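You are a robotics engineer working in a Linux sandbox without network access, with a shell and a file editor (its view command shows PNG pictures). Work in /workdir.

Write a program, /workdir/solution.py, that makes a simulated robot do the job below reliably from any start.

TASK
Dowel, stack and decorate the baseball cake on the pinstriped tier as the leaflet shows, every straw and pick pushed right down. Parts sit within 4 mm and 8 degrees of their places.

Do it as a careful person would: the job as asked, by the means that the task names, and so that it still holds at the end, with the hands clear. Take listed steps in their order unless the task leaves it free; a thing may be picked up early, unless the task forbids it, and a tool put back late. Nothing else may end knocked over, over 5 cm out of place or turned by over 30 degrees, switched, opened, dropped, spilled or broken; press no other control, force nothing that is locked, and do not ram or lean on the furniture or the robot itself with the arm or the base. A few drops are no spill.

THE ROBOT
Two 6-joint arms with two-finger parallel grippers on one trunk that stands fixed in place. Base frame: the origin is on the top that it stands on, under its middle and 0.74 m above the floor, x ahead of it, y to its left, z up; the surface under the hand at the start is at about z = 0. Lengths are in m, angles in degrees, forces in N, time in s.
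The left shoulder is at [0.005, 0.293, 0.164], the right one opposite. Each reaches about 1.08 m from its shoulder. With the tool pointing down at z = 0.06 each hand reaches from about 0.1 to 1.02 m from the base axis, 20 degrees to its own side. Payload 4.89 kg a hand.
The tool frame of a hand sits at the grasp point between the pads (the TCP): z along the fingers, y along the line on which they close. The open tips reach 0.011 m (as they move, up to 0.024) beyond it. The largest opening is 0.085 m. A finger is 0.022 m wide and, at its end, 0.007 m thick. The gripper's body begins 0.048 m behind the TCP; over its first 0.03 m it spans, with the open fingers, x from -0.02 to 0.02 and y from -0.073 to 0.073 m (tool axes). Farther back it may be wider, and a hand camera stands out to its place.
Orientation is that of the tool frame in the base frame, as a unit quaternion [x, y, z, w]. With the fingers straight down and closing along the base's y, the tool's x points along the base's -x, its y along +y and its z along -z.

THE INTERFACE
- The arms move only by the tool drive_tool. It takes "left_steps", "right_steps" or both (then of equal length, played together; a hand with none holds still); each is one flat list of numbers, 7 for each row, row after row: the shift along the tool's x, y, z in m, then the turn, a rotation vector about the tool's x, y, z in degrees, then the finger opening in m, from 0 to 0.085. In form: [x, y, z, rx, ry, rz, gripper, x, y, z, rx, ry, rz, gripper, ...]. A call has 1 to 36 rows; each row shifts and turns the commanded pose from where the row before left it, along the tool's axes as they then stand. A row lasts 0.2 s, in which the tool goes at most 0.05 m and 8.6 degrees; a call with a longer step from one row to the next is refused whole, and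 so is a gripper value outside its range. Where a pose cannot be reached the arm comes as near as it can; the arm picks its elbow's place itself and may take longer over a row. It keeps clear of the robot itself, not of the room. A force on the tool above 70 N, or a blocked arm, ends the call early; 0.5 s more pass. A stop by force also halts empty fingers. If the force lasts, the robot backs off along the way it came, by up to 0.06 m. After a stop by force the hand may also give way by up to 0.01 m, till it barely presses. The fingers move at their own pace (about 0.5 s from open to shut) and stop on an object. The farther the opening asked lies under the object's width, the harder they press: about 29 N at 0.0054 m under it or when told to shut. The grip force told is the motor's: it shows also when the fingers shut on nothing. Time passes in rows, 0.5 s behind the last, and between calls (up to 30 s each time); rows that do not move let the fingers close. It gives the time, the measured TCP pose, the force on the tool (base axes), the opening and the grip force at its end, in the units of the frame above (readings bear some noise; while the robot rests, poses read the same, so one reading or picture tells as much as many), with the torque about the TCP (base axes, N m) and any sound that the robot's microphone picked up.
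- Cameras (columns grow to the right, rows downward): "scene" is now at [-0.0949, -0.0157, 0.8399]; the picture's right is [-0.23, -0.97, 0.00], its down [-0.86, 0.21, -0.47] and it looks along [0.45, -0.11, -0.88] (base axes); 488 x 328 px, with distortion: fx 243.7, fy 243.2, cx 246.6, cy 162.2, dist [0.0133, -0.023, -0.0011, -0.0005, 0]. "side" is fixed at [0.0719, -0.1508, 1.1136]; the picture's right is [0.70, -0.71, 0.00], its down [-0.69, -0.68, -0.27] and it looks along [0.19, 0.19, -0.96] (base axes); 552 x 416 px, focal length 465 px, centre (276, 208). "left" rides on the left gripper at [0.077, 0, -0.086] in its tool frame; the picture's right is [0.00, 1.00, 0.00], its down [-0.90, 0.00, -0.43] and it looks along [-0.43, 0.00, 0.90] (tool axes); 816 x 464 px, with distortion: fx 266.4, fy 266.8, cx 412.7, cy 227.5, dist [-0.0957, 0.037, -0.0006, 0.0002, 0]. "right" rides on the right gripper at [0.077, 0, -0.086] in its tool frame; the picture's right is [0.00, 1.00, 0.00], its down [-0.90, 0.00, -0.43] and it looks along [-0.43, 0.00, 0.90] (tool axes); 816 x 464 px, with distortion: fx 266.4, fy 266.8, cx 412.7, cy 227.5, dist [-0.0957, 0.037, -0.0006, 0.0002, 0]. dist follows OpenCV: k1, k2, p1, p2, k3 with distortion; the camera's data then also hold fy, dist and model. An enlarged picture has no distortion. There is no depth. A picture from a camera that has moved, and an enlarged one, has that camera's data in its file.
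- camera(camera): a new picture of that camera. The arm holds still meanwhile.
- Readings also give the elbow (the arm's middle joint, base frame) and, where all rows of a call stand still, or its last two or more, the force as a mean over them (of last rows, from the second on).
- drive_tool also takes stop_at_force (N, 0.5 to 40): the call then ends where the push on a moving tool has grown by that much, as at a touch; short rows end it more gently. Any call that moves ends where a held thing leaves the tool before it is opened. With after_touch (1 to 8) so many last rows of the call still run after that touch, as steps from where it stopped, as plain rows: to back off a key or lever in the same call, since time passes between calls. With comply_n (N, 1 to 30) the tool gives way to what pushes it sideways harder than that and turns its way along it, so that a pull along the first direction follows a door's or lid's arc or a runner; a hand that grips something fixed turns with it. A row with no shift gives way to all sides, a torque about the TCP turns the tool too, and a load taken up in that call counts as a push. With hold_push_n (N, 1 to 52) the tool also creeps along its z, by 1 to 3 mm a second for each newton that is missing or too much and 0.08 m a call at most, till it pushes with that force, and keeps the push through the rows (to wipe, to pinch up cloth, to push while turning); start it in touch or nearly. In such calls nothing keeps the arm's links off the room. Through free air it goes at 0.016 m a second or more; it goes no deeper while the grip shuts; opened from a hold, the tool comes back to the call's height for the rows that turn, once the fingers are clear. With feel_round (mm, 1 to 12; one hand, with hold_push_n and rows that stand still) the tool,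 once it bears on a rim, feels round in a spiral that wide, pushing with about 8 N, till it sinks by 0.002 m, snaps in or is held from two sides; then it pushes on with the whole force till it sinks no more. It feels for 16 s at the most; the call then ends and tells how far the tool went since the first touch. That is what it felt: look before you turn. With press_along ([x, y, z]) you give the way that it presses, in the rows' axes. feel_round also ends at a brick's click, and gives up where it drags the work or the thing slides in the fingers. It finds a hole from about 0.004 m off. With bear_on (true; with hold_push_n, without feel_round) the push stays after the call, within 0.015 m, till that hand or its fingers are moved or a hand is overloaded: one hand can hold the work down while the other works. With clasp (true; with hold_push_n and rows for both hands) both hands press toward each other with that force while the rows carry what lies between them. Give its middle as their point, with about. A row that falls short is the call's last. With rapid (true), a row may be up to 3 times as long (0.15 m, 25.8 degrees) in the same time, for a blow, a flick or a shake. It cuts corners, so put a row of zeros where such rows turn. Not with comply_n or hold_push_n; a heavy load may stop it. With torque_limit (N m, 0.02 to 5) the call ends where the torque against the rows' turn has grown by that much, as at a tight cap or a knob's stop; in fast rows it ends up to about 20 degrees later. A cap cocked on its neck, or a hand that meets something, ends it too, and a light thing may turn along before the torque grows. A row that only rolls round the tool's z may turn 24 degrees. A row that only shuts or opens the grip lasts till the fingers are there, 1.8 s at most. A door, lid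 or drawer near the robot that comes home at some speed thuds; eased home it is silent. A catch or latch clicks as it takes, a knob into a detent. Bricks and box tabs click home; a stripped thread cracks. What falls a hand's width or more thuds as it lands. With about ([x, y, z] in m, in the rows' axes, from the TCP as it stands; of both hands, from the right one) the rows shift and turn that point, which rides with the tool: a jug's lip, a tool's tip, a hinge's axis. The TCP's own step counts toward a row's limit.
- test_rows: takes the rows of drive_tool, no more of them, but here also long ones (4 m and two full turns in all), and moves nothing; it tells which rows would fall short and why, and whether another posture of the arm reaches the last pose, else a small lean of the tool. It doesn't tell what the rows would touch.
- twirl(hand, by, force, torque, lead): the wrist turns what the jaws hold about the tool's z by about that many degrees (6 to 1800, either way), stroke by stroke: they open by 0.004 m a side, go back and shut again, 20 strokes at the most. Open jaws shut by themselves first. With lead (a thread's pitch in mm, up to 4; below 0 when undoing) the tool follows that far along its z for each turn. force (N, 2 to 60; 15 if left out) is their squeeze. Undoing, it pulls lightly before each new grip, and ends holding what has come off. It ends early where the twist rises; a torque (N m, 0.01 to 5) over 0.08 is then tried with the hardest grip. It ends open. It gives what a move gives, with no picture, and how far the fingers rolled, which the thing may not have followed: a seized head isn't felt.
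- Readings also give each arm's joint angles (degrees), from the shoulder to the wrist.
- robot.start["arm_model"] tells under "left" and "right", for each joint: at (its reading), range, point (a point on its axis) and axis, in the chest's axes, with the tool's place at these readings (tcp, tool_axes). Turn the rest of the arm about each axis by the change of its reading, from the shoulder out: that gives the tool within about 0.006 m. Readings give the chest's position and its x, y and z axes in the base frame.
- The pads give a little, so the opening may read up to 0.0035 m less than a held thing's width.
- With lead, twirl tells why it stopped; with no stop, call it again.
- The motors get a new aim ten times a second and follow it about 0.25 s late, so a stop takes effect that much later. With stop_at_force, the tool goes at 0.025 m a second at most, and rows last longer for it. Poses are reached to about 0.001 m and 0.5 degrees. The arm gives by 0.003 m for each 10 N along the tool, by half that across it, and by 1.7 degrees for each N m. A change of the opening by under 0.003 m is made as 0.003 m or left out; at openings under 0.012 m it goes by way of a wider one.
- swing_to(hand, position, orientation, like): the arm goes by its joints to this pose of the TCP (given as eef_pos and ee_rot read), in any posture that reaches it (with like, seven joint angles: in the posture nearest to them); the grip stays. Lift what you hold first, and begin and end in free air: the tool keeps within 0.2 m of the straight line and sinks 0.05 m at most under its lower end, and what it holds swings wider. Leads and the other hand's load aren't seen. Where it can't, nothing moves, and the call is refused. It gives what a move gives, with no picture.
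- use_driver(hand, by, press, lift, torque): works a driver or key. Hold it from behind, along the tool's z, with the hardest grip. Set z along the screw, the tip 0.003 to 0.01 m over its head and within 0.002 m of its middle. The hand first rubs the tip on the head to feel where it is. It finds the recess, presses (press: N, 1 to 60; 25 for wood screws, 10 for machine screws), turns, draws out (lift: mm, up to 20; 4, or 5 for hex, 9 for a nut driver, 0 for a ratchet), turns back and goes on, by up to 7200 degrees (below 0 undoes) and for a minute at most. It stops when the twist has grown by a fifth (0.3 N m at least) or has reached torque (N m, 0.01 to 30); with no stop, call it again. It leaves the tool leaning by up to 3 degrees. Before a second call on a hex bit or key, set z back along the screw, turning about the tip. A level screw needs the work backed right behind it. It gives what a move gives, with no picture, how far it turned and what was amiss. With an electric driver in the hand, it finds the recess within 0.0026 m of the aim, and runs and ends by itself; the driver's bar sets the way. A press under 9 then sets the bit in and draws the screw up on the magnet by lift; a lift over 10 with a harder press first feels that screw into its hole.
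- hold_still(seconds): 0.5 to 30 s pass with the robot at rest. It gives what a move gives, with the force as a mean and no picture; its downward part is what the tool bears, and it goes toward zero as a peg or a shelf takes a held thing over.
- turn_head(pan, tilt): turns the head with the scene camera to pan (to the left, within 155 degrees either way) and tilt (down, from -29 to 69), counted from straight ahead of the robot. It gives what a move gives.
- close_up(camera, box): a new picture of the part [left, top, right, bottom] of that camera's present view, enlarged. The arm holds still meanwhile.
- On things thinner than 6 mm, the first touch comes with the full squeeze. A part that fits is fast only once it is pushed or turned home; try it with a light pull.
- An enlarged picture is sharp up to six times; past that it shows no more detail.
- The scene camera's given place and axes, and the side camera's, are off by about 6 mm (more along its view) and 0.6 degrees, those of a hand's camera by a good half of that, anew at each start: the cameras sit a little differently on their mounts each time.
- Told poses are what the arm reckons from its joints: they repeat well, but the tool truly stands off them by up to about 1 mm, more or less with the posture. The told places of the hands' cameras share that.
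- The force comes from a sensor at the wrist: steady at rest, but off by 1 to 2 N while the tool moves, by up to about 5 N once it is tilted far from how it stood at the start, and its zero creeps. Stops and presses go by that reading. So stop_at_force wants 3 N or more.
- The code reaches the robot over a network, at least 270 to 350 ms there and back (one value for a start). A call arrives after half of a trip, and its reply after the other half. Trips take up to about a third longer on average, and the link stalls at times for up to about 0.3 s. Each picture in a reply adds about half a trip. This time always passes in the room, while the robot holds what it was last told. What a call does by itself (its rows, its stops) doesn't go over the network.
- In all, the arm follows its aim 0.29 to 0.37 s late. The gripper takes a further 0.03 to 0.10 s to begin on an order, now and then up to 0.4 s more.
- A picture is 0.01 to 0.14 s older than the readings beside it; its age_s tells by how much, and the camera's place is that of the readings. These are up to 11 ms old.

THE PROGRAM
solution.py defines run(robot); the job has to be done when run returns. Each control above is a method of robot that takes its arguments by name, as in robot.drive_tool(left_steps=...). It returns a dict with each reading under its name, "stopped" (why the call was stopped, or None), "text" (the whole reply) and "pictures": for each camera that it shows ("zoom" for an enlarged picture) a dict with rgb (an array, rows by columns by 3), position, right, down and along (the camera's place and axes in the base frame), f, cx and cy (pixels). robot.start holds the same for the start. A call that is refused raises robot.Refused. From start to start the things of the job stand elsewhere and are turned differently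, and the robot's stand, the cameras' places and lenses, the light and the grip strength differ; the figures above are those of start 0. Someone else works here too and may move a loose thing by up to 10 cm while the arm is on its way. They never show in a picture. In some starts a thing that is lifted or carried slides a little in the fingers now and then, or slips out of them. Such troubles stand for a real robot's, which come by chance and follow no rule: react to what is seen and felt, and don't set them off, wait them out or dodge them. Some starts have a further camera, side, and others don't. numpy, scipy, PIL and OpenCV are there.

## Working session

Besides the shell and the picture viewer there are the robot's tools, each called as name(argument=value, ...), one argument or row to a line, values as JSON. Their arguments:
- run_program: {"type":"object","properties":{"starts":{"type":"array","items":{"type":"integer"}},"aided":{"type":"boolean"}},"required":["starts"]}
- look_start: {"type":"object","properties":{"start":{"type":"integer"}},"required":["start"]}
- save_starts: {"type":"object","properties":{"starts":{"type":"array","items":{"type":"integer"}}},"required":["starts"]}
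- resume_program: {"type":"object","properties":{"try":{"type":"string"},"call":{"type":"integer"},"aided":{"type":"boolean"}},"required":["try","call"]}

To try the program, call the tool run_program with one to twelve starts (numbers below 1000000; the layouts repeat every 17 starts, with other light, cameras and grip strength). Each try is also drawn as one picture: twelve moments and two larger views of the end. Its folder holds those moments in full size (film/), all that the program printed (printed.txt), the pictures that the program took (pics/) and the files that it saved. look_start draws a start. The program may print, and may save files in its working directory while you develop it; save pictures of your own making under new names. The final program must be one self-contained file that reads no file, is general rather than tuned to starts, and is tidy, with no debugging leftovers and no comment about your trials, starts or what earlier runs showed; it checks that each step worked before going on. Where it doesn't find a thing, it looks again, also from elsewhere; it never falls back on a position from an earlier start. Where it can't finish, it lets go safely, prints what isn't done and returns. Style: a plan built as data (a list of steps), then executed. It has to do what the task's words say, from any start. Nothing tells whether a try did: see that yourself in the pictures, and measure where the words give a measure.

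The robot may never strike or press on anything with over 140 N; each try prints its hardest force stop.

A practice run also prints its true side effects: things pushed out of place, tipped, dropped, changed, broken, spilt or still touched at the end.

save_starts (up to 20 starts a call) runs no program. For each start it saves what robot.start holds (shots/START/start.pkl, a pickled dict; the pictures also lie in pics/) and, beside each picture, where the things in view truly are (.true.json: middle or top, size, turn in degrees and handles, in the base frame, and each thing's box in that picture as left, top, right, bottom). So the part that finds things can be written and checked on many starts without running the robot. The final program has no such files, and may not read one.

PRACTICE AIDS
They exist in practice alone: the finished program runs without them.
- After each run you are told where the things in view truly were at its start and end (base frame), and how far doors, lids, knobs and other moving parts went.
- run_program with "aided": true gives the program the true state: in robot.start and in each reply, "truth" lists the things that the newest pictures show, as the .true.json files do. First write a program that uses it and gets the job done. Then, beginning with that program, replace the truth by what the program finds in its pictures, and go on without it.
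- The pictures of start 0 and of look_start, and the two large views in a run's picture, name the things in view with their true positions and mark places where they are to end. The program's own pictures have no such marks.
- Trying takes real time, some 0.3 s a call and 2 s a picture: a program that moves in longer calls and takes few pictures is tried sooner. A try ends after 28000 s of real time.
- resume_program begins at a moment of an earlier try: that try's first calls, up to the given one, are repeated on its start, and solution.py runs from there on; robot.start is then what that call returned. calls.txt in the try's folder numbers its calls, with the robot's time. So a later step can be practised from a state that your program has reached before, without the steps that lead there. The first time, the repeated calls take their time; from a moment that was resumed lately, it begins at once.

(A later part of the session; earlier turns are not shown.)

```bash
cd /workdir; wc -l src/*.py; cat mk.sh mkw.sh mk4.sh; cat e28.py
```

```text
    26 src/dev.py
   323 src/p1_arm.py
   110 src/p2_kit.py
   383 src/p3_motion.py
   137 src/p4_view.py
   508 src/p5_find.py
   255 src/p6_survey.py
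   311 src/p7_sticks.py
   325 src/p8_grass.py
   173 src/p9_ball.py
   227 src/p9a_roll.py
    78 src/p9m_room.py
   108 src/p9z_plan.py
    16 src/truths.py
  2980 total
#!/bin/sh
cd /workdir; cat src/p[0-9]*.py src/dev.py "$@" > solution.py
#!/bin/sh
# mkw.sh WORLDFILE exp.py
cd /workdir; python3 -c "
import pickle,sys,numpy as np
w=pickle.load(open('$1','rb'))
for p in w['lenses'].values(): p['rgb']=np.array(p['rgb'].shape) if p['rgb'].ndim>1 else p['rgb']
print('WORLD =',repr(pickle.dumps(w)))" > /tmp/w.py; shift; ./mk.sh /tmp/w.py "$@"
#!/bin/sh
cd /workdir; python3 - <<'F' > /tmp/w4.py
import pickle
W={}
for d,t in (('057_start65',642.8),('057_start81',626.2),('053_start67',572.1),('053_start58',604.2)):
    W[t]=pickle.load(open('runs/%s/w_short_straw_3.world'%d,'rb'))
print('WORLDS =',repr(pickle.dumps(W)))
print('''
def run(robot):
    robot.start.setdefault('pictures', {})
    rig = Rig(robot); DEV['rig'] = rig; W = pickle.loads(WORLDS); load_world(rig, W[min(W, key=lambda t: abs(t - rig.state['time_s']))])
    DEV['limit'] = rig.state['time_s'] + 520; DEV['watch'] = True
    rig.note_fall(rig.the('ball'), rig.right.position, rig.the('grass')); rig.right.release(0.085); rig.right.rise(0.05)
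    print(achieve(rig, [s for s in PLAN[[s.name for s in PLAN].index('ball'):]]))
''')
F
./mk.sh /tmp/w4.py
def run(robot):
    robot.start.setdefault('pictures', {})
    rig = Rig(robot); DEV['rig'] = rig; load_world(rig, pickle.loads(WORLD))
    DEV['limit'] = rig.state['time_s'] + 190
    hand, ball = rig.right, rig.the('ball')
    hand.grip(BALL_OPENING); hand.rise(0.08)
    mid = ball.foot + BALL_MIDDLE * UP; up = ball.foot + 0.062 * UP
    best = None
    for yaw in ROUND_YAWS:
        for a, b in ((-35, 40), (35, -40)):
            A, B = fingers_down(yaw, a), fingers_down(yaw, b)
            q = np.concatenate([hand.arm.solve(mid - 0.024 * A[:, 2], A), hand.arm.solve(up - 0.024 * B[:, 2], B), hand.arm.solve(mid + 0.1 * UP - 0.024 * A[:, 2], A)])
            g = hand.space([ball]).gaps(q, 0.085).min()
            top = B @ A.T @ UP
            merit = min(g, 0.01) * 100 + 0.3 * top @ toward(-55)
            if best is None or merit > best[0]: best = (merit, g, A, B, top)
    _, g, A, B, top = best
    note('topple', g, top)
    hand.travel(hand.arm.solve(mid + 0.1 * UP - 0.024 * A[:, 2], A)[0])
    hand.go(behind(ball.top, A, BALL_GRIP) + BALL_LOOK * UP, A, step=0.01); sight_ball(hand, ball)
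    hand.go(behind(ball.top, A, BALL_GRIP + 0.012), A, step=0.005)
    pinch_ball(hand, A, ball); hand.rise(0.035, step=0.01)
    for s in (0.25, 0.5, 0.75, 1):
        C = A @ Rotation.from_rotvec(s * rotation_between(A, B), degrees=True).as_matrix()
        hand.go(up + 0.005 * UP - 0.024 * C[:, 2], C)
    hand.feel(hand.position - 0.02 * UP); leave_ball(hand)
    ball.toppled = -UP; ball.foot = at_height(mid + 0.06 * unit(at_height(top, 0)), 0); DEV['watch'] = DEV['hook'] = True
    try:
        stand_ball_up(rig, ball)
    except Trouble as t: note('TROUBLE', t)
```

```bash
cd /workdir; cat src/p9a_roll.py
```

```text
# ---------------------------------------------------------------- standing a fallen ball up

LOW_RISE, RUN_UP, RIDING_PUSH = 0.08, 0.03, 3.0
TAKING_TILTS = TILTS + ((14, 0), (-14, 0), (0, 42))
HOOK_OPENING = 0.024
HOOK_TILTS = [(aside, side * lean) for aside, lean in ((0, 28), (0, 38), (0, 18), (12, 26), (-12, 26), (22, 22), (-22, 22))
              for side in (1, -1)]
DRAG_OPENING, DRAG_HEIGHT = 0.002, 0.08
DRAG_TILTS = ((0, 0), (0, 10), (0, -10), (12, 0), (-12, 0), (0, 20), (0, -20), (0, 30), (0, 40))
# Tilts of the ball: it rests on its side; it rights itself.
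ON_ITS_SIDE, RIGHTING = 106, 38


def tilt_of(top):
    return np.degrees(np.arccos(np.clip(top[..., 2], -1, 1)))


def free_around(rig, ball, feet):
    """How far from these places the nearest other thing stands, at the height of a lying ball's middle."""
    posts = [p for thing in rig.things if thing is not ball for p in thing.posts()]
    posts += MAST + [hand.arm.column() for hand in rig.hands]
    middles = np.array(feet) + LYING_MIDDLE * UP
    return np.minimum(gap_to_posts(middles, posts), rig.room.side_gap(middles))


def fingers_miss_board(tops):
    """Whether the fingers can pinch a ball whose top points these ways in the tool's frame."""
    fingers = np.array(list(itertools.product((-0.011, 0, 0.011), (-0.04, 0.04), -np.arange(0.012, 0.06, 0.002))))
    below = -tops @ fingers.T
    aside = np.sqrt((fingers ** 2).sum(1) - below ** 2 + 1e-12)
    return ((below < BALL_MIDDLE - 0.007) | (aside > PLATE_RADIUS + 0.002)).all(1)


def swing_for(tilt, top):
    """The least swing from a tool's tilt that stands the ball in it up, else that which lays it on its side."""
    pitches = np.arange(-56, 57, 2)
    tilts = tilt_of(np.array([fingers_down(0) @ turn('xy', (tilt[0], 0)) @ turn('y', p) @ top for p in pitches]))
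    upright = tilts.min() < RIGHTING
    costs = np.maximum(tilts - RIGHTING + 10, 0) if upright else abs(tilts - ON_ITS_SIDE)
    return pitches[np.argmin(costs + abs(pitches) / 10)] - tilt[1], upright


def lying_visit(ball, foot, back=BALL_GRIP):
    return Visit(foot + LYING_MIDDLE * UP, LOW_RISE, BALL_OPENING, [], [ball], back=back)


def taking_job(rig, ball):
    """The best way for the open fingers to run up to the toppled ball, or None."""
    best = (TOO_TIGHT, None)
    for tilt in TAKING_TILTS:
        job = Job(lying_visit(ball, ball.foot, BALL_GRIP + RUN_UP), lying_visit(ball, ball.foot), turns=[0], tilts=[tilt])
        tops = ball.toppled @ job.pick_axes(tilt)
        usable = fingers_miss_board(tops)
        if usable.any() and np.hypot(*tilt) / 12 < best[0]:
            costs = [3 * abs(top[1]) + 5 * (not swing_for(tilt, top)[1]) for top in tops[usable]]
            job = replace(job, yaws=ROUND_YAWS[usable], yaw_costs=np.array(costs))
            best = min(best, (least_cost(rig, job), job), key=lambda pair: pair[0])
    return best[1]


def turning_stance(rig, ball, taking):
    """The stance of the same hand that sets the taken ball down again, on open bench."""
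    hand, axes, (tilt,) = taking.hand, taking.pick_axes, taking.job.tilts
    yaw = heading((axes @ turn('xy', tilt).T)[:, 0])
    swing, _ = swing_for(tilt, ball.toppled @ axes)
    spots = [np.array([x, y, 0]) for x in np.arange(0.25, 0.71, 0.04) for y in np.arange(-0.8, 0.3, 0.04)]
    merits = [(min(gap, 0.15) - 0.1 * apart(spot, ball.foot), spot)
              for spot, gap in zip(spots, free_around(rig, ball, spots)) if gap > 0.075]
    for _, spot in sorted(merits, key=lambda pair: -pair[0])[:40]:
        job = Job(taking.job.place, lying_visit(ball, spot), [yaw], tilts=[tilt], swing=swing)
        stance = best_stance(hand, job, partner=False)
        if stance and stance.cost < taking.cost + 8:
            return stance
    raise OutOfReach('there is no room to stand the ball up')


def turn_ball_over(rig, ball, job):
    """Lifts the toppled ball and sets it down so far upright that it rights itself, or at least on its side."""
    taking = choose_stance(rig, job)
    stance, hand, axes = turning_stance(rig, ball, taking), taking.hand, taking.pick_axes
    note('turn', job.tilts, stance.job.place.spot, stance.job.swing, axes[:, 2], stance.place_axes[:, 2])  # dev
    hand.partner.make_way(stance.placing)
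    hand.opening = BALL_OPENING
    hand.travel(taking.picking[-1])
    with minding_ball(stance):
        with reaching_for_ball(hand):
            hand.go(job.pick.tcp(axes), axes, step=0.005, stop_at_force=4)
            hand.go(behind(ball.top, axes, BALL_GRIP + 0.012), axes, step=0.003, stop_at_force=4)
            pinch_ball(hand, axes, ball)
        hand.go(job.pick.tcp(axes) + 0.03 * UP, step=0.008)
        DEV.get('watch') and picture(hand) and note('  lifted', hand.squeeze, brief(tr(rig, 'baseball')))  # dev
        hand.travel(stance.placing[-1])
        DEV.get('watch') and picture(hand) and note('  swung', hand.squeeze, brief(tr(rig, 'baseball')))  # dev
        set_ball_down(hand, stance.job.place.tcp(stance.place_axes)[2])
    ball.foot, ball.toppled = at_height(stance.job.place.spot, 0), stance.place_axes @ axes.T @ ball.toppled
    if tilt_of(ball.toppled) < 60:
        ball.foot, ball.toppled = ball.foot - 0.02 * unit(at_height(ball.toppled, 0)), None


def room_at(rig, ball, foot):
    """The room beside the ball after rolling straight to this place; -inf if something is in its way."""
    gaps = free_around(rig, ball, np.linspace(ball.foot, foot, 12)) - BALL_RADIUS
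    return gaps[-1] if gaps.min() > min(gaps[0], 0.012) - 0.003 and foot[0] > 0.15 else -np.inf


def rim_track(ball, way):
    """Where the hindmost point of the board's rim goes when the ball rolls this way and tips up, and where it ends."""
    tilts = np.radians(np.arange(np.degrees(np.arctan2(-ball.toppled @ way, ball.toppled[2])) % 360, RIGHTING, -1.5))
    sine, cosine = np.sin(tilts)[:, None], np.cos(tilts)[:, None]
    heights = np.maximum(LYING_MIDDLE, (BALL_MIDDLE * cosine + PLATE_RADIUS * sine) * (cosine > 0))
    middles = ball.foot + heights * UP + (np.cumsum(heights)[:, None] - heights[0]) * np.radians(1.5) * way
    rims = middles + 0.0434 * (cosine * way + sine * UP) + 0.027 * (sine * way - cosine * UP)
    return rims, at_height(middles[-1], 0) + 0.029 * way


def hooked(rim, axes):
    """The TCP's place when the lower sides of the finger tips lie on this point of the rim."""
    return rim + 0.011 * np.sign(axes[2, 0]) * axes[:, 0] + (0.005 - finger_reach(HOOK_OPENING)) * axes[:, 2]


def hooking_job(rig, ball):
    """The fingers lean over the board's rim from behind; they will roll the ball onto its board and over."""
    options = []
    for way in ring(1.0, heading(-ball.toppled) + np.arange(0, 360, 12)):
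        askew = abs(np.cross(UP, way) @ ball.toppled)
        if askew < 0.45 and -ball.toppled @ way > -0.3:
            rims, end = rim_track(ball, way)
            cost = 5 * askew + 100 * max(0.05 - room_at(rig, ball, end), 0)
            options += [(cost + abs(tilt[0]) / 5 + max(28 - abs(tilt[1]), 0) / 3, way, rims, tilt) for tilt in HOOK_TILTS]
    best = (TOO_TIGHT, None)
    for cost, way, rims, tilt in sorted(options, key=lambda option: option[0]):
        if cost + 2 < best[0]:
            yaw = heading(-np.sign(tilt[1]) * way)
            job = Job(*(Visit(place, LOW_RISE, HOOK_OPENING, [], [ball])
                        for place in hooked(rims[[0, -1]], fingers_down(yaw) @ turn('xy', tilt))), [yaw], [0], [tilt], cost)
            best = min(best, (least_cost(rig, job), job), key=lambda pair: pair[0])
    return best[1]


def ride_ball(stance, places):
    """Goes down onto the ball and along these places with a light downward push, while it stays under the fingers."""
    hand, axes = stance.hand, stance.pick_axes
    hand.opening = stance.job.pick.opening
    hand.travel(stance.picking[-1])
    if not hand.feel(places[0] + 0.03 * UP, axes, step=0.005):
        hand.feel(places[0] - 0.003 * UP, axes)
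    note('touch', ((hand.position - places[0]) * 1000).round(1), hand.force)  # dev
    level = places[0][2]
    for part in np.array_split(np.arange(len(places)), len(places) // 16):
        sunk = level - hand.position[2]
        if sunk > 0.013:
            break
        stopped = hand.follow([(places[i] - sunk * UP, axes, hand.opening) for i in part], settle=0,
                              hold_push_n=RIDING_PUSH, bear_on=True, press_along=(-hand.axes[2]).round(4).tolist())
        level = places[part[-1]][2]
        DEV.get('watch') and picture(hand) and note('  part', stopped, ((hand.position - places[part[-1]]) * 1000).round(1), hand.force, brief(tr(hand.rig, 'baseball')))  # dev
        if stopped:
            break
    hand.go(hand.position - 0.03 * hand.axes[:, 2], step=0.003)
    hand.rise(0.06, step=0.01)


def hook_ball(rig, ball, job):
    stance = choose_stance(rig, job)
    rims, end = rim_track(ball, unit(at_height(job.place.spot - job.pick.spot, 0)))
    note('hook', round(heading(end - ball.foot)), job.tilts, end)  # dev
    ride_ball(stance, hooked(rims, stance.pick_axes))
    rig.shift(ball, replace(ball, foot=end, toppled=None))


def dragging_job(rig, ball):
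    """The shut fingers rest on the ball, best behind its board's rim, and will draw it toward open bench."""
    options = []
    for way in ring(1.0, np.arange(0, 360, 15)):
        room, ahead = room_at(rig, ball, ball.foot + 0.05 * way), -ball.toppled @ way
        hook = PLATE_RADIUS * np.sqrt(1 - ahead ** 2) - (BALL_MIDDLE - 0.005) * ahead + 0.014
        strokes = [(0.018, 0.058, 0.02), (0.005, 0.058, 0.03)]
        if 0.018 < hook < 0.06 and ball.toppled[2] < -0.5:
            strokes.append((hook, 0.075 - 0.046 * np.arcsin(ahead) - 0.011, 0.0))
        options += [(cost - room, -lag * way, reach * way) for lag, reach, cost in strokes if np.isfinite(room)]
    for _, *ends in sorted(options, key=lambda option: option[0]):
        job = Job(*(Visit(ball.foot + end + DRAG_HEIGHT * UP, LOW_RISE, DRAG_OPENING, [], [ball], back=finger_reach(0))
                    for end in ends), turns=[0], tilts=DRAG_TILTS)
        if least_cost(rig, job) < TOO_TIGHT:
            return job
    raise OutOfReach('the ball lies where it cannot be stood up')


def drag_ball(rig, ball, job):
    stance = choose_stance(rig, job)
    axes = stance.pick_axes
    note('drag', round(heading(job.place.spot - job.pick.spot)), round(apart(job.pick.spot, ball.foot), 3), round(apart(job.place.spot, ball.foot), 3), axes[:, 2])  # dev
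    ride_ball(stance, np.linspace(job.pick.tcp(axes), job.place.tcp(axes), 48))
    ball.foot = ball.foot + 0.03 * unit(job.place.spot - job.pick.spot)


def next_move(rig, ball):
    """What brings the toppled ball nearer to standing, as (action, job); the surest means come first."""
    job = tilt_of(ball.toppled) < ON_ITS_SIDE + 14 and taking_job(rig, ball)
    if job and not DEV.get('hook'):
        return turn_ball_over, job
    job = hooking_job(rig, ball)
    return (hook_ball, job) if job else (drag_ball, dragging_job(rig, ball))


def examine_ball(rig, ball):
    """Takes a close look at the ball, and more while a toppled one is not where it was thought to be."""
    for _ in range(3):
        was = ball.foot
        examine(rig.hands, ball)
        if ball.toppled is None or apart(was, ball.foot) < 0.012:
            return


def stand_ball_up(rig, ball):
    """If the ball has toppled, gets it back onto its board."""
    for _ in range(8):
        examine_ball(rig, ball)
        note('ball', ball.foot, ball.toppled is not None and (round(tilt_of(ball.toppled)), round(heading(-ball.toppled))), brief(tr(rig, 'baseball')))  # dev
        if ball.toppled is None:
            return
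        rig.room.right_wall = min(rig.room.right_wall, max(ball.foot[1] - 0.043, rig.room.right_wall - 0.012))
        action, job = next_move(rig, ball)
        action(rig, ball, job)
    raise Trouble('the ball does not stand up')
```

```bash
cd /workdir; cat src/p9_ball.py; cat src/p9z_plan.py; cat src/dev.py
```

```text
# ---------------------------------------------------------------- the ball

BALL_OPENING, BALL_PINCH, BALL_SQUEEZE = 0.085, 0.0765, 9.0
BALL_GRIP, BALL_LOOK = 0.024, 0.046     # from the ball's middle back to the TCP; from there up, for a look
BALL_TILTS = ((0, 0), (6, 0), (-6, 0), (11, 0), (-11, 0), (0, 14), (0, -14), (0, 22), (0, -22), (0, 30), (0, -30))


def ball_visit(ball, foot):
    return Visit(foot + BALL_MIDDLE * UP, CARRY_HEIGHT, BALL_OPENING, [foot + BALL_TOP * UP], [ball], back=BALL_GRIP)


def ball_job(rig):
    ball, grass, rod = rig.the('ball'), rig.the('grass'), rig.the('rod')
    place = Visit(at_height(rod.foot, grass.top[2] + BALL_MIDDLE), CARRY_HEIGHT - grass.top[2], BALL_OPENING,
                  [], [ball], back=BALL_GRIP)
    return Job(ball_visit(ball, ball.foot), place, turns=[rig.the('base').yaw - ball.yaw], tilts=BALL_TILTS)


def rehearse_ball(rig):
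    ball, grass = rig.the('ball'), rig.the('grass')
    cost = 0.0 if ball.placed or ball.toppled is not None else least_cost(rig, ball_job(rig))
    ball.foot, ball.yaw, ball.on, ball.toppled = grass.top, rig.the('base').yaw, grass, None
    return cost


def behind(top, axes, distance):
    """The TCP's place at this distance from the middle of a ball with this top."""
    return top - BALL_RADIUS * UP - distance * axes[:, 2]


def sight_rod(stance):
    """Where the rod's top is, as seen from the pose from which the hand will also see the ball's top."""
    hand, axes, rod = stance.hand, stance.place_axes, stance.hand.rig.the('rod')
    hand.travel(stance.placing[-1])
    try:
        hand.go(behind(rod.top, axes, BALL_GRIP) + BALL_LOOK * UP, axes, step=0.005, stop_at_force=5)
        view = close_up(hand, [rod.top, rod.top - 0.03 * UP], 0.025)
    finally:
        hand.rise(0.04)
    seen, score = fit_stick(view, rod)
    keepv(view, 'rod_top')  # dev
    note('rod', round(score, 2), ((seen.foot - rod.foot) * 1000).round(1))  # dev
    if score < 0.2:
        raise Trouble('the rod is not where it was')
    return seen.top


def sight_ball(hand, ball):
    view = close_up(hand, ball.top, 0.03)
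    keepv(view, 'pre_ball')  # dev
    seen = fit_tier(view, ball, 0.006)
    if seen is None:
        raise Trouble('the ball is not where it was')
    note('ball', ((seen.foot - ball.foot) * 1000).round(1))  # dev
    ball.foot = seen.foot


def pinch_ball(hand, axes, ball):
    """Centres the ball between the fingers, works them well down its sides and shuts them gently."""
    hand.feel(behind(ball.top, axes, BALL_GRIP - 0.006), axes)
    hand.go(hand.position - 0.001 * axes[:, 2])
    hand.grip(BALL_PINCH + 0.0025)
    hand.grip(BALL_OPENING)
    across = at_height(axes[:, 1], 0)
    ball.foot = ball.foot + across * ((hand.position - behind(ball.top, axes, 0)) @ axes[:, 1]) / (across @ across)
    hand.feel(behind(ball.top, axes, BALL_GRIP - 0.01), axes, force=9)
    hand.grip(BALL_PINCH)
    note('pinch', (axes.T @ (hand.position - behind(ball.top, axes, 0)) * 1000).round(1), hand.width, hand.squeeze)  # dev
    DEV.get('watch') and picture(hand) and note('  pinched', brief(tr(hand.rig, 'baseball')))  # dev
    if hand.squeeze < BALL_SQUEEZE:
        hand.grip(BALL_PINCH - 0.003)
        note('pinch', hand.width, hand.squeeze)  # dev
    if not hand.gripping:
        raise Trouble('the fingers have missed the ball')
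    hand.take(ball)
    hand.rise(0.012, step=0.006)


@contextmanager
def reaching_for_ball(hand):
    """After a trouble, takes the empty hand back and up."""
    try:
        yield
    except Trouble:
        if not (hand.held and hand.gripping):
            hand.release(BALL_OPENING)
            hand.go(hand.position - 0.02 * hand.axes[:, 2], step=0.008)
            hand.go(at_height(hand.position, max(hand.position[2], 0.16)))
        raise


def take_ball(stance):
    """Takes the ball, which is wider than the fingers open, above its widest part and lifts it straight up."""
    hand, axes, ball = stance.hand, stance.pick_axes, stance.hand.rig.the('ball')
    hand.travel(stance.picking[1])
    with reaching_for_ball(hand):
        sight_ball(hand, ball)
        hand.go(behind(ball.top, axes, BALL_GRIP) + BALL_LOOK * UP, axes, step=0.005, stop_at_force=4)
        sight_ball(hand, ball)
        hand.go(behind(ball.top, axes, BALL_GRIP + 0.012), axes, step=0.003, stop_at_force=4)
        pinch_ball(hand, axes, ball)
    hand.rise(CARRY_HEIGHT - 0.012)


def thread_ball(hand, axes, rod_top, seat):
    """Lowers the held ball over the rod till it sits at the height `seat`."""
    for offset in ROD_DITHER:
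        level = rod_top + offset - axes @ hand.hold
        touched = (hand.feel(level + 0.008 * UP, axes, step=0.003)
                   or hand.feel(level - 0.008 * UP, axes, step=0.0012))
        note('thread', touched, ((hand.position - level) * 1000).round(1), hand.squeeze)  # dev
        if not touched:
            if not hand.feel(level + (seat - rod_top[2] + 0.006) * UP, axes, step=0.002, force=4):
                hand.feel(level + (seat - rod_top[2] - 0.004) * UP, axes, force=4)
            note('seat', hand.held_foot, hand.squeeze, hand.force)  # dev
            if hand.held_foot[2] < seat + 0.012:
                return
        hand.go(level + 0.014 * UP, step=0.004)
    raise Trouble('the ball does not find the rod')


def leave_ball(hand):
    hand.release(BALL_OPENING)
    hand.rise(0.07, step=0.012)


def set_ball_down(hand, level):
    """Lowers the held ball onto the bench, which it meets when the TCP is at about this height."""
    hand.go(at_height(hand.position, level + 0.015), step=0.012)
    hand.feel(at_height(hand.position, level - 0.008))
    leave_ball(hand)


@contextmanager
def minding_ball(stance):
    """After a trouble, sets the ball down where it was taken, or notes where it fell."""
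    hand, rig, spot = stance.hand, stance.hand.rig, stance.job.pick.tcp(stance.pick_axes)
    try:
        try:
            yield
        except Trouble:
            if hand.held and hand.gripping:
                if apart(hand.position, spot) > 0.015:
                    hand.go(at_height(hand.position, spot[2] + stance.job.pick.rise), step=0.008)
                    hand.travel(stance.picking[-1])
                set_ball_down(hand, spot[2])
            raise
    except Trouble:
        if hand.held and not hand.gripping:
            rig.note_fall(hand.held, hand.held_foot, rig.the('grass'))
        raise


def stack_ball(rig):
    ball, grass, base = rig.the('ball'), rig.the('grass'), rig.the('base')
    if not ball.placed:
        stand_ball_up(rig, ball)
        stance = choose_stance(rig, ball_job(rig))
        hand = stance.hand
        hand.opening = BALL_OPENING
        rod_top = sight_rod(stance)
        with minding_ball(stance):
            take_ball(stance)
            hand.travel(stance.placing[-1])
            thread_ball(hand, stance.place_axes, rod_top, grass.top[2])
        ball.foot, ball.yaw, ball.on = at_height(hand.held_foot, grass.top[2]), base.yaw, grass
        leave_ball(hand)
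    examine(rig.hands, ball)
    note('stacked', (ball.foot - base.foot)[:2] * 1000, wrap(ball.yaw - base.yaw), brief(tr(rig, 'baseball', 'pinstr')))  # dev
    if apart(ball.foot, base.foot) > 0.006 or abs(wrap(ball.yaw - base.yaw)) > 7:
        raise Trouble('the ball does not sit right')


# ---------------------------------------------------------------- the plan

@dataclass
class Step:
    name: str
    perform: callable
    rehearse: callable = None
    arguments: tuple = ()
    concerns: tuple = ()        # what is looked at anew before another attempt
    attempts: int = 4
    vital: bool = True          # whether the later steps build on it
    berth: float = 0.0          # more room for the shoulders while places are only roughly known


def stick_steps(kind, tier, holes, turn=0.0):
    return [Step(f'{kind} {number}' if len(holes) > 1 else kind, set_stick, rehearse_stick,
                 (Seat(kind, tier, hole, turn),), (kind, 'base', tier), vital=kind in RACKS[0])
            for number, hole in enumerate(holes, 1)]


PLAN = [
    Step('finding the parts', find_things, attempts=2, berth=0.003),
    Step('checking the cameras', check_cameras, berth=0.003),
    Step('measuring the parts', measure_things, berth=0.002),
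    *stick_steps('long straw', 'base', STRAW_HOLES),
    *stick_steps('rod', 'base', [np.zeros(3)]),
    Step('grass tier', stack_grass, rehearse_grass, concerns=('base', 'grass'), attempts=8),
    *stick_steps('short straw', 'grass', GRASS_HOLES),
    Step('ball', stack_ball, rehearse_ball, concerns=('base', 'ball'), attempts=8),
    *stick_steps('candle', 'base', CANDLE_HOLES),
    *stick_steps('red pennant', 'base', PENNANT_HOLES[:1], -90),
    *stick_steps('yellow pennant', 'base', PENNANT_HOLES[1:], 90),
    *stick_steps('star', 'ball', [np.zeros(3)], 90),
]


def let_go(rig):
    """Sets down whatever a hand still holds, on what lies under it."""
    for hand in rig.hands:
        if hand.held and hand.gripping:
            hand.feel(at_height(hand.position, 0.03), step=0.002)
        if hand.held:
            hand.release(min(hand.width + 0.02, 0.085))
            hand.rise(0.05)


def review(rig, kinds):
    """Looks anew at these tiers, and at the racks of these sticks."""
    for kind in dict.fromkeys(kinds):
        things = rig.all(kind) if kind in TOPS else [stick.on for stick in rig.all(kind, placed=False)]
        for thing in things[:1]:
            try:
                examine(rig.hands, thing)
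            except Trouble as trouble:
                print(trouble)


def clear_hands(rig):
    """Lets go, and takes any hand that is near the cake up and away."""
    let_go(rig)
    for hand, base in itertools.product(rig.hands, rig.all('base')):
        hand.keep_clear(base.foot + np.outer((0.05, 0.15, 0.25), UP), np.full(3, 0.14))


def achieve(rig, steps):
    """Tries the first of the steps till it has worked; tells whether it has."""
    step = steps[0]
    rig.give_berth(step.berth)
    for attempt in range(step.attempts):
        note('==', step.name)  # dev
        try:
            let_go(rig)
            if attempt:
                review(rig, step.concerns)
            if step.rehearse:
                make_room(rig, steps)
            step.perform(rig, *step.arguments)
            save_world(rig, 'w_' + step.name.replace(' ', '_'))  # dev
            return True
        except Trouble as trouble:
            print(f'{step.name}: {trouble}')
            note('TROUBLE', trouble)  # dev
            if isinstance(trouble, OutOfReach):
                rig.give_berth(step.berth - 0.003)
    return False


def run(robot):
    rig = Rig(robot)
    DEV['rig'] = rig  # dev
    left_to_do = list(PLAN)
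    left_to_do = DEV.get('resume', lambda rig, steps: steps)(rig, left_to_do)  # dev
    left_out = []
    while left_to_do:
        if achieve(rig, left_to_do):
            left_to_do.pop(0)
        elif left_to_do[0].vital:
            break
        else:
            left_out.append(left_to_do.pop(0))
    try:
        clear_hands(rig)
    except Trouble as trouble:
        print(f'clearing the hands: {trouble}')
    undone = [step.name for step in left_out + left_to_do]
    print('not done: ' + ', '.join(undone) if undone else 'done')


import pickle, time
np.set_printoptions(precision=4, suppress=True, linewidth=170, legacy='1.25')
DEV = dict(n=0, rig=None, log=None)
def note(*a):
    if DEV['log'] is None: DEV['log'] = open('log.txt', 'w')
    print('%4.0f' % (DEV['rig'].state['time_s'] if DEV['rig'] else 0), *a, file=DEV['log'], flush=True)
def tr(rig, *names):
    t = rig.state.get('truth') or []
    t = t['things'] if isinstance(t, dict) else t
    return [x for x in t if any(n in x['name'] for n in names)]
def brief(ts): return ' '.join('%s%s y%s t%s z%s' % (t['name'][:4], t['centre'], t['yaw'], t['tilt'], t['foot_top_z']) for t in ts)
def keepv(view, name, **more):
    d = {k: x for k, x in view.__dict__.items() if k not in ('tones', '_logs')}; d['rgb'] = cv2.imencode('.png', view.rgb[:, :, ::-1])[1]
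    DEV['n'] += 1
    pickle.dump(dict(view=d, truth=DEV['rig'] and DEV['rig'].state.get('truth'), **more), open('%03d_%s.pkl' % (DEV['n'], name.replace(' ', '_')), 'wb'))
def save_world(rig, name):
    ts = rig.things
    pickle.dump(dict(things=[(t.kind, t.foot, t.yaw, ts.index(t.on) if t.on else None) for t in ts], room=astuple(rig.room), lenses={k: dict(p, rgb=np.array(p['rgb'].shape)) for k, p in rig.lenses.items() if k in ('left', 'right')},
                     hands=[(h.mount, h.grey, h.opening) for h in rig.hands], time=rig.state['time_s']), open(name + '.world', 'wb'))
def load_world(rig, w):
    rig.things = [Thing(k, np.array(f), y) for k, f, y, _ in w['things']]
    for t, x in zip(rig.things, w['things']): t.on = None if x[3] is None else rig.things[x[3]]
    rig.room = Room(*(np.delete(w['room'], 1) if len(w['room']) == 5 else w['room'])); rig.lenses = {k: dict(p, rgb=np.zeros(p['rgb'], np.uint8) if p['rgb'].ndim == 1 else p['rgb']) for k, p in w['lenses'].items()}
    for h, x in zip(rig.hands, w['hands']): h.mount, h.grey, h.opening = x
```

```bash
cd /workdir; cat src/p6_survey.py; cat src/p2_kit.py
```

```text
# ---------------------------------------------------------------- the survey

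LOOK = {'base': (0.27, 0.125), 'grass': (0.22, 0.075), 'ball': (0.2, 0.06), 'rack': (0.3, 0.16)}


def glance(rig):
    """Wide pictures of the bench, for which the hands only rise and tilt."""
    views = [View(rig.lenses[hand.name], hand) for hand in rig.hands]
    moves = {}
    for hand in rig.hands:
        wrist = at_height(hand.position - Arm.TOOL * hand.axes[:, 2], 0.62)
        axes = fingers_down(180, np.clip(100 * (wrist[0] - 0.34), -20, 32))
        joints = hand.arm.solve(wrist + Arm.TOOL * axes[:, 2], axes)[0]
        if np.isfinite(joints).all():
            rows = hand.along([hand.joints, joints])
            moves[hand] = rows + rows[-1:] * 2
    if moves:
        rig.drive(moves)
    for hand in rig.hands:
        view = picture(hand)
        keepv(view, 'glance_' + hand.name)  # dev
        view.grey = hand.grey = view.measure_grey()
        views[rig.hands.index(hand)].grey = hand.grey
        views.append(view)
    return views


def candidates(rig, views, kind):
    """Likely places of a kind of thing in wide pictures, where nothing else is known to stand."""
    found = [match for view in views for match in
             hints(view, kind, np.array([0.38, view.origin[1], 0]), (0.3, 0.56), 3)]
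    taken = [thing for thing in rig.things if thing.kind in TOPS]
    taken += [thing for thing in rig.mistaken if thing.kind == kind]
    kept = []
    for _, thing in sorted(found, key=lambda match: -match[0]):
        if all(apart(thing.foot, other.foot) > 0.08 + 0.06 * (other.kind == 'base') for other in taken + kept):
            kept.append(thing)
    return kept


def add_findings(rig, views):
    """Adds what the pictures show of the things that are not known yet."""
    for kind in ('base', 'grass'):
        if not rig.all(kind):
            rig.things += candidates(rig, views, kind)[:1]
    wanted = [kinds for kinds in RACKS if not rig.all(kinds[0])]
    for rack in candidates(rig, views, 'rack') if wanted else []:
        for kinds in wanted:
            fit, sticks = max((read_rack([view], rack, kinds) for view in views), key=lambda read: read[0])
            if fit > 0.7 and not rig.all(kinds[0]):
                rig.things += [rack, *sticks]
    if not rig.all('ball'):
        rig.things += candidates(rig, views, 'ball')[:1]
    rig.wide_views += views
    bound_room(rig)
    find_wall(rig)


def bound_room(rig):
    """Counts the bench beyond the things of the job as taken."""
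    room, points = rig.room, []
    for thing in rig.things:
        points += [(x + r, y + r) for x, y, r, *_ in thing.posts() if thing.kind != 'ball']
    if points:
        far, left = np.max(points, axis=0)
        room.leaflet_foot, room.neighbour = far + 0.002, left + 0.025
        room.leaflet_end = min(thing.foot[1] for thing in rig.things if thing.kind in TOPS) + 0.08


def missing(rig):
    return [kind for kind in (*TOPS, RACKS[0][0], RACKS[1][0]) if not rig.all(kind)]


def other_viewpoints(rig, around):
    """Wide pictures from one place after another, the nearest first."""
    room = rig.room
    spots = [np.array([x, y, 0.05]) for x in (0.28, 0.48) for y in np.arange(-0.75, 0.4, 0.22) if room.right_wall + 0.1 < y]
    if room.leaflet_end > room.right_wall:
        spots.append(np.array([0.64, (room.right_wall + room.leaflet_end) / 2, 0.05]))
    for spot in sorted(spots, key=lambda spot: apart(spot, around)):
        try:
            hand = go_and_look(rig.hands, spot, 0.42, ignore=rig.things)
        except Trouble:
            continue
        yield picture(hand)


def find_wall(rig):
    start = min([rig.right.position[1] - 0.03] + [y - r for thing in rig.things for _, y, r, *_ in thing.posts()])
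    gap = first_line(rig.wide_views, edge(np.array([0.2, start, 0]), np.array([0.45, start, 0]), 40),
                     np.array([0.0, -1.0, 0.0]), 0.45)
    rig.room.right_wall = start - (0.06 if gap is None else gap - 0.015)


def find_leaflet(rig):
    """Moves the limits of the free bench out to the leaflet's foot and its right end."""
    room, base = rig.room, rig.the('base')
    hand = go_and_look(rig.hands, np.array([room.leaflet_foot + 0.03, base.foot[1], 0.03]), 0.4,
                       yaws=np.arange(150.0, 211, 10), ignore=rig.things)
    view = picture(hand)
    keepv(view, 'leaflet')  # dev
    start = np.array([room.leaflet_foot - 0.01, base.foot[1], 0])
    gap = first_line([view], edge(start, start + [0, 0.25, 0], 40), np.array([1.0, 0.0, 0.0]), 0.2)
    if gap is not None:
        room.leaflet_foot = start[0] + gap - 0.003
        start = np.array([start[0] + gap, base.foot[1] - 0.17, 0])
        gap = first_faint_line(view, start, start + [0.1, 0, 0.2], np.array([0.0, 1.0, 0.0]), 0.15)
        room.leaflet_end = start[1] + gap - 0.005


def calibrate(hand):
    """Finds how the hand's camera sits, from the base tier's holes as seen from three sides."""
    base, views = hand.rig.the('base'), []
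    for yaw, distance, tilt in ((180, 0.33, 1), (60, 0.22, 19), (300, 0.22, 11)):
        with suppress(Trouble):
            go_and_look([hand], base.top, distance, yaw + np.arange(-40.0, 41, 10),
                        sorted(LOOK_TILTS, key=lambda other: abs(other - tilt)))
            views.append(close_up(hand, base.top, 0.115))
            keepv(views[-1], 'cal_' + hand.name)  # dev
    mount = fit_mount(views, base)
    if mount is None:
        examine([hand], base)
        raise Trouble(f'the {hand.name} camera could not be checked against the base tier')
    hand.mount = mount
    note('mount', hand.name, (mount[:3] * 1000).round(1), np.degrees(mount[3:]).round(2))  # dev


def measure(rig, view, thing, reach):
    """The thing as a picture places it within `reach` of where it was, or None."""
    stacked = any(rider.kind in TOPS for rider in rig.riders(thing))
    score, seen = search(view, thing.kind, thing.foot, reach, stacked)[0]
    note('measure', thing.kind, round(score, 2), ((seen.foot - thing.foot)[:2] * 1000).round())  # dev
    if score < SURE[thing.kind]:
        if thing.toppled is None:
            return None
        score, seen = fit_lying_ball(view, thing.foot)
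        return seen if score > SURE['toppled'] else None
    seen.yaw = thing.yaw + wrap(seen.yaw - thing.yaw, YAW_SEARCH[thing.kind][0])
    if thing.kind == 'rack':
        return fit_rack(view, seen)
    seen = fit_tier(view, seen, filled=[turn('z', -thing.yaw) @ (rider.foot - thing.foot) for rider in rig.things
                                        if rider.on is thing and (stacked or 'straw' not in rider.kind)])
    if seen and thing.kind == 'ball':
        seen.yaw = fit_ball_yaw(view, seen)
    return seen


def lying_hints(rig, view, others):
    """Likely places of a toppled ball on the open bench, as (score, thing)."""
    def open_to_view(ball):
        sight = np.linspace(ball.foot + LYING_MIDDLE * UP, view.origin, 12)
        posts = [p for other in others for p in other.posts()]
        return ball.foot[0] > 0.15 and rig.room.gap(sight).min() > -0.01 and gap_to_posts(sight[:1], posts)[0] > 0.025

    pale = [ball for score, ball in search_ball(view, at_height(view.origin, 0), 0.4, 10)
            if score > 0.25 and open_to_view(ball)]
    fits = sorted((fit_lying_ball(view, ball.foot) for ball in pale[:3]), key=lambda fit: -fit[0])
    return [(score, ball) for score, ball in fits if score > SURE['toppled'] and open_to_view(ball)]


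def relocate(rig, thing, hand, ruled_out):
    """Looks over the bench for a thing that is not where it was: from here, then from elsewhere."""
    views = itertools.chain([picture(hand)], other_viewpoints(rig, thing.foot))
    stacked = any(rider.kind in TOPS for rider in rig.riders(thing))
    others = [other for other in rig.things if other is not thing and other.on is None] + ruled_out
    for reach, view in zip((0.2, 0.2, 0.3, 0.3, 0.4, 0.4, 0.4, 0.4), views):
        keepv(view, 'relocate')  # dev
        found = hints(view, thing.kind, at_height(thing.foot, 0), reach, 2, stacked)
        for _, seen in found + (lying_hints(rig, view, others) if thing.kind == 'ball' else []):
            if all(apart(seen.foot, other.foot) > 0.08 for other in others):
                seen.yaw = thing.yaw + wrap(seen.yaw - thing.yaw, YAW_SEARCH[thing.kind][0])
                rig.shift(thing, seen)
                thing.on = None
                return
    raise Trouble(f'the {thing.kind} cannot be found again')


def reread_rack(rig, view, rack):
    """Corrects where the rack's sticks stand and face, for the kinds that a close picture shows clearly."""
    sticks = rig.riders(rack)
    read = read_rack([view], rack, [stick.kind for stick in sticks])[1]
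    unclear = {seen.kind for seen in read if likeness([view], seen) < 0.6}
    note('unclear', unclear)  # dev
    for stick, seen in zip(sticks, read):
        if stick.kind not in unclear:
            stick.foot, stick.yaw = seen.foot, seen.yaw


def inspect(hands, thing):
    """Takes a close look at a tier or a rack and notes where it stands; gives whether it was there, and the hand."""
    rig, (distance, margin) = hands[0].rig, LOOK[thing.kind]
    hand = go_and_look(hands, thing.top, distance, ignore=[thing, *rig.riders(thing)])
    view = close_up(hand, thing.top, margin if thing.toppled is None else 1.5 * margin)
    keepv(view, 'examine_' + thing.kind)  # dev
    seen = measure(rig, view, thing, 0.025)
    if seen:
        rig.shift(thing, seen)
        if thing.kind == 'rack':
            reread_rack(rig, view, thing)
    return bool(seen), hand


def examine(hands, thing):
    """Inspects a tier or a rack, and looks for it elsewhere if it has gone."""
    ruled_out = []
    for attempt in range(4):
        there, hand = inspect(hands, thing)
        if there:
            return
        if attempt and thing.toppled is not None:
            ruled_out.append(replace(thing))
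        relocate(hand.rig, thing, hand, ruled_out)
    raise Trouble(f'the {thing.kind} cannot be made out')


def find_the_rest(rig):
    """Looks from one place after another till nothing is missing."""
    views = other_viewpoints(rig, at_height((0.4, rig.room.right_wall + 0.2), 0))
    while missing(rig):
        view = next(views, None)
        if view is None:
            rig.mistaken.clear()
            raise Trouble('not found: ' + ', '.join(missing(rig)))
        keepv(view, 'elsewhere')  # dev
        add_findings(rig, [view])
    note('found', *['%s %s %d' % (t.kind, t.foot[:2].round(3), t.yaw) for t in rig.things if t.kind in TOPS])  # dev


def find_things(rig):
    add_findings(rig, glance(rig))
    find_the_rest(rig)


def check_cameras(rig):
    for hand in rig.hands:
        calibrate(hand)


def measure_things(rig):
    """Takes a close look at each thing; what does not bear it is looked for elsewhere."""
    find_the_rest(rig)
    for thing in sorted((t for t in rig.things if t.kind in TOPS), key=lambda t: -t.foot[1]):
        try:
            examine(rig.hands, thing)
        except OutOfReach:
            continue
        except Trouble:
            rig.mistaken.append(thing)
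            rig.things = [other for other in rig.things if thing not in (other, other.on)]
            raise
    bound_room(rig)
    find_leaflet(rig)
    note('measured', *['%s %s %.1f' % (t.kind, t.foot[:2].round(4), t.yaw) for t in rig.things if t.kind in TOPS], rig.room)  # dev


# ---------------------------------------------------------------- the kit

BASE_TOP, GRASS_TOP, BALL_TOP, RACK_TOP = 0.107, 0.062, 0.078, 0.04
TOPS = {'base': BASE_TOP, 'grass': GRASS_TOP, 'ball': BALL_TOP, 'rack': RACK_TOP}
BALL_RADIUS, BALL_MIDDLE, GRASS_RADIUS = 0.046, 0.032, 0.058
PLATE_RADIUS, LYING_MIDDLE = 0.045, 0.0455      # the ball's board; its middle's height when it has toppled
RACK_SIZE = (0.189, 0.094)
ROD_HOLE, WIDE_HOLE, NARROW_HOLE, CHAMFER = 0.0068, 0.0063, 0.0033, 0.001


def ring(radius, angles):
    return [radius * toward(angle) for angle in angles]


# Holes in a tier's own frame, whose x points to the front of the cake.
STRAW_HOLES = ring(0.0431, (135, -135, 45, -45))
CANDLE_HOLES = ring(0.086, (0, 32, -32, 64, -64))
PENNANT_HOLES = ring(0.086, (-128, 128))
GRASS_HOLES = ring(0.031, (180, 60, -60))
SLOTS = [np.array([along, across, 0.0]) for across in (0.023, -0.023)
         for along in (-0.069, -0.023, 0.023, 0.069)]


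@dataclass
class Stick:
    """A kind of upright part; heights count from its lower end."""
    length: float
    width: float        # between the pads
    pinches: tuple      # how far under its width the fingers are told to close, in turn, till they hold it
    stem: float         # radius of the lower end
    racked: float       # height of the lower end in the rack
    sink: float         # how deep it goes into its hole
    grip: float         # height of the TCP on it
    coloured: list      # points that show its colour
    flat: int = 0       # 0: round; else the angle after which it looks the same again
    lean: float = 0.0   # how far its own weight tips its top over, in the play of a hole


def upright(low, high):
    return [(0, 0, z) for z in np.linspace(low, high, 6)]


# The first touch on a thing can come with the full squeeze, so on soft ones it has to be a light one.
FIRM, GENTLE = (0.005,), (0, 0.0004, 0.0004, 0.0008, 0.0008, 0.0012, 0.0012, 0.0016, 0.0022, 0.003)
FLAG_CLOTH = [(x, 0, 0.122 + z * (0.055 - x)) for x in (0.01, 0.02, 0.03, 0.04) for z in (0.0, 0.15)]
PENNANT = Stick(0.135, 0.006, GENTLE, 0.003, 0.004, 0.022, 0.133, FLAG_CLOTH, 360, lean=0.005)
STICKS = {
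    'long straw': Stick(0.0945, 0.012, FIRM, 0.006, 0.02, 0.095, 0.0985, upright(0.05, 0.092)),
    'short straw': Stick(0.058, 0.012, FIRM, 0.006, 0.02, 0.058, 0.062, upright(0.036, 0.056)),
    'rod': Stick(0.187, 0.012, FIRM, 0.006, 0.005, 0.095, 0.18, upright(0.11, 0.183)),
    'candle': Stick(0.086, 0.013, FIRM, 0.003, 0.02, 0.022, 0.082, upright(0.05, 0.08)),
    'red pennant': PENNANT,
    'yellow pennant': PENNANT,
    'star': Stick(0.082, 0.008, GENTLE, 0.003, 0.02, 0.022, 0.076,
                  [(x, 0, 0.062) for x in (-0.012, -0.006, 0, 0.006, 0.012)], 180),
}
RACKS = (['long straw'] * 4 + ['short straw'] * 3 + ['rod'],
         ['candle'] * 5 + ['red pennant', 'yellow pennant', 'star'])

# Rounded upright cylinders (x, y, radius, foot, top, rounding) that cover each thing.
FLAG = [(0.012, 0, 0.008, 0.11, 0.137, 0), (0.028, 0, 0.008, 0.118, 0.137, 0),
        (0.046, 0, 0.009, 0.125, 0.137, 0)]
SHAPES = {
    'base': [(0, 0, 0.101, 0, BASE_TOP, 0), (0, 0, 0.123, 0, 0.01, 0)],
    'grass': [(0, 0, GRASS_RADIUS, 0, GRASS_TOP, 0), (0, 0, 0.067, 0, 0.008, 0)],
    'ball': [(0, 0, 0.047, -0.015, 0.079, 0.047)],
    'toppled': [(0, 0, 0.056, -0.011, 0.102, 0.056)],
    'rack': [(slot[0], slot[1], 0.032, 0, RACK_TOP, 0) for slot in SLOTS],
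    **{kind: [(0, 0, stick.width / 2, 0, stick.length, 0)] for kind, stick in STICKS.items()},
}
SHAPES['red pennant'] += FLAG
SHAPES['yellow pennant'] += FLAG
SHAPES['star'] += [(side * 0.013, 0, 0.008, 0.043, 0.072, 0) for side in (1, -1)]


@dataclass(eq=False)
class Thing:
    kind: str
    foot: np.ndarray
    yaw: float = 0.0
    on: 'Thing' = None          # the rack or tier that carries it
    toppled: np.ndarray = None  # where a lying ball's top points

    @property
    def placed(self):
        return self.on is not None and self.on.kind != 'rack'

    def point(self, local, z=0.0):
        return self.foot + turn('z', self.yaw) @ np.asarray(local, float) + z * UP

    @property
    def top(self):
        if self.toppled is not None:
            return self.foot + (LYING_MIDDLE + BALL_RADIUS) * UP
        return self.point((0, 0, TOPS[self.kind] if self.kind in TOPS else STICKS[self.kind].length))

    def posts(self):
        return [post(self.point((x, y, 0)), radius, self.foot[2] + top, self.foot[2] + foot, rounding)
                for x, y, radius, foot, top, rounding in SHAPES[self.kind if self.toppled is None else 'toppled']]

    def as_load(self, position, axes):
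        """Balls that cover the thing, in the frame of a tool that holds it at this pose."""
        balls = []
        for x, y, radius, foot, top, _ in self.posts():
            half = min(radius, (top - foot) / 2)
            for z in np.linspace(foot + half, top - half, int((top - foot) / max(radius, 0.012)) + 1):
                balls.append((*(axes.T @ (np.array([x, y, z]) - position)), radius))
        return np.array(balls)
```

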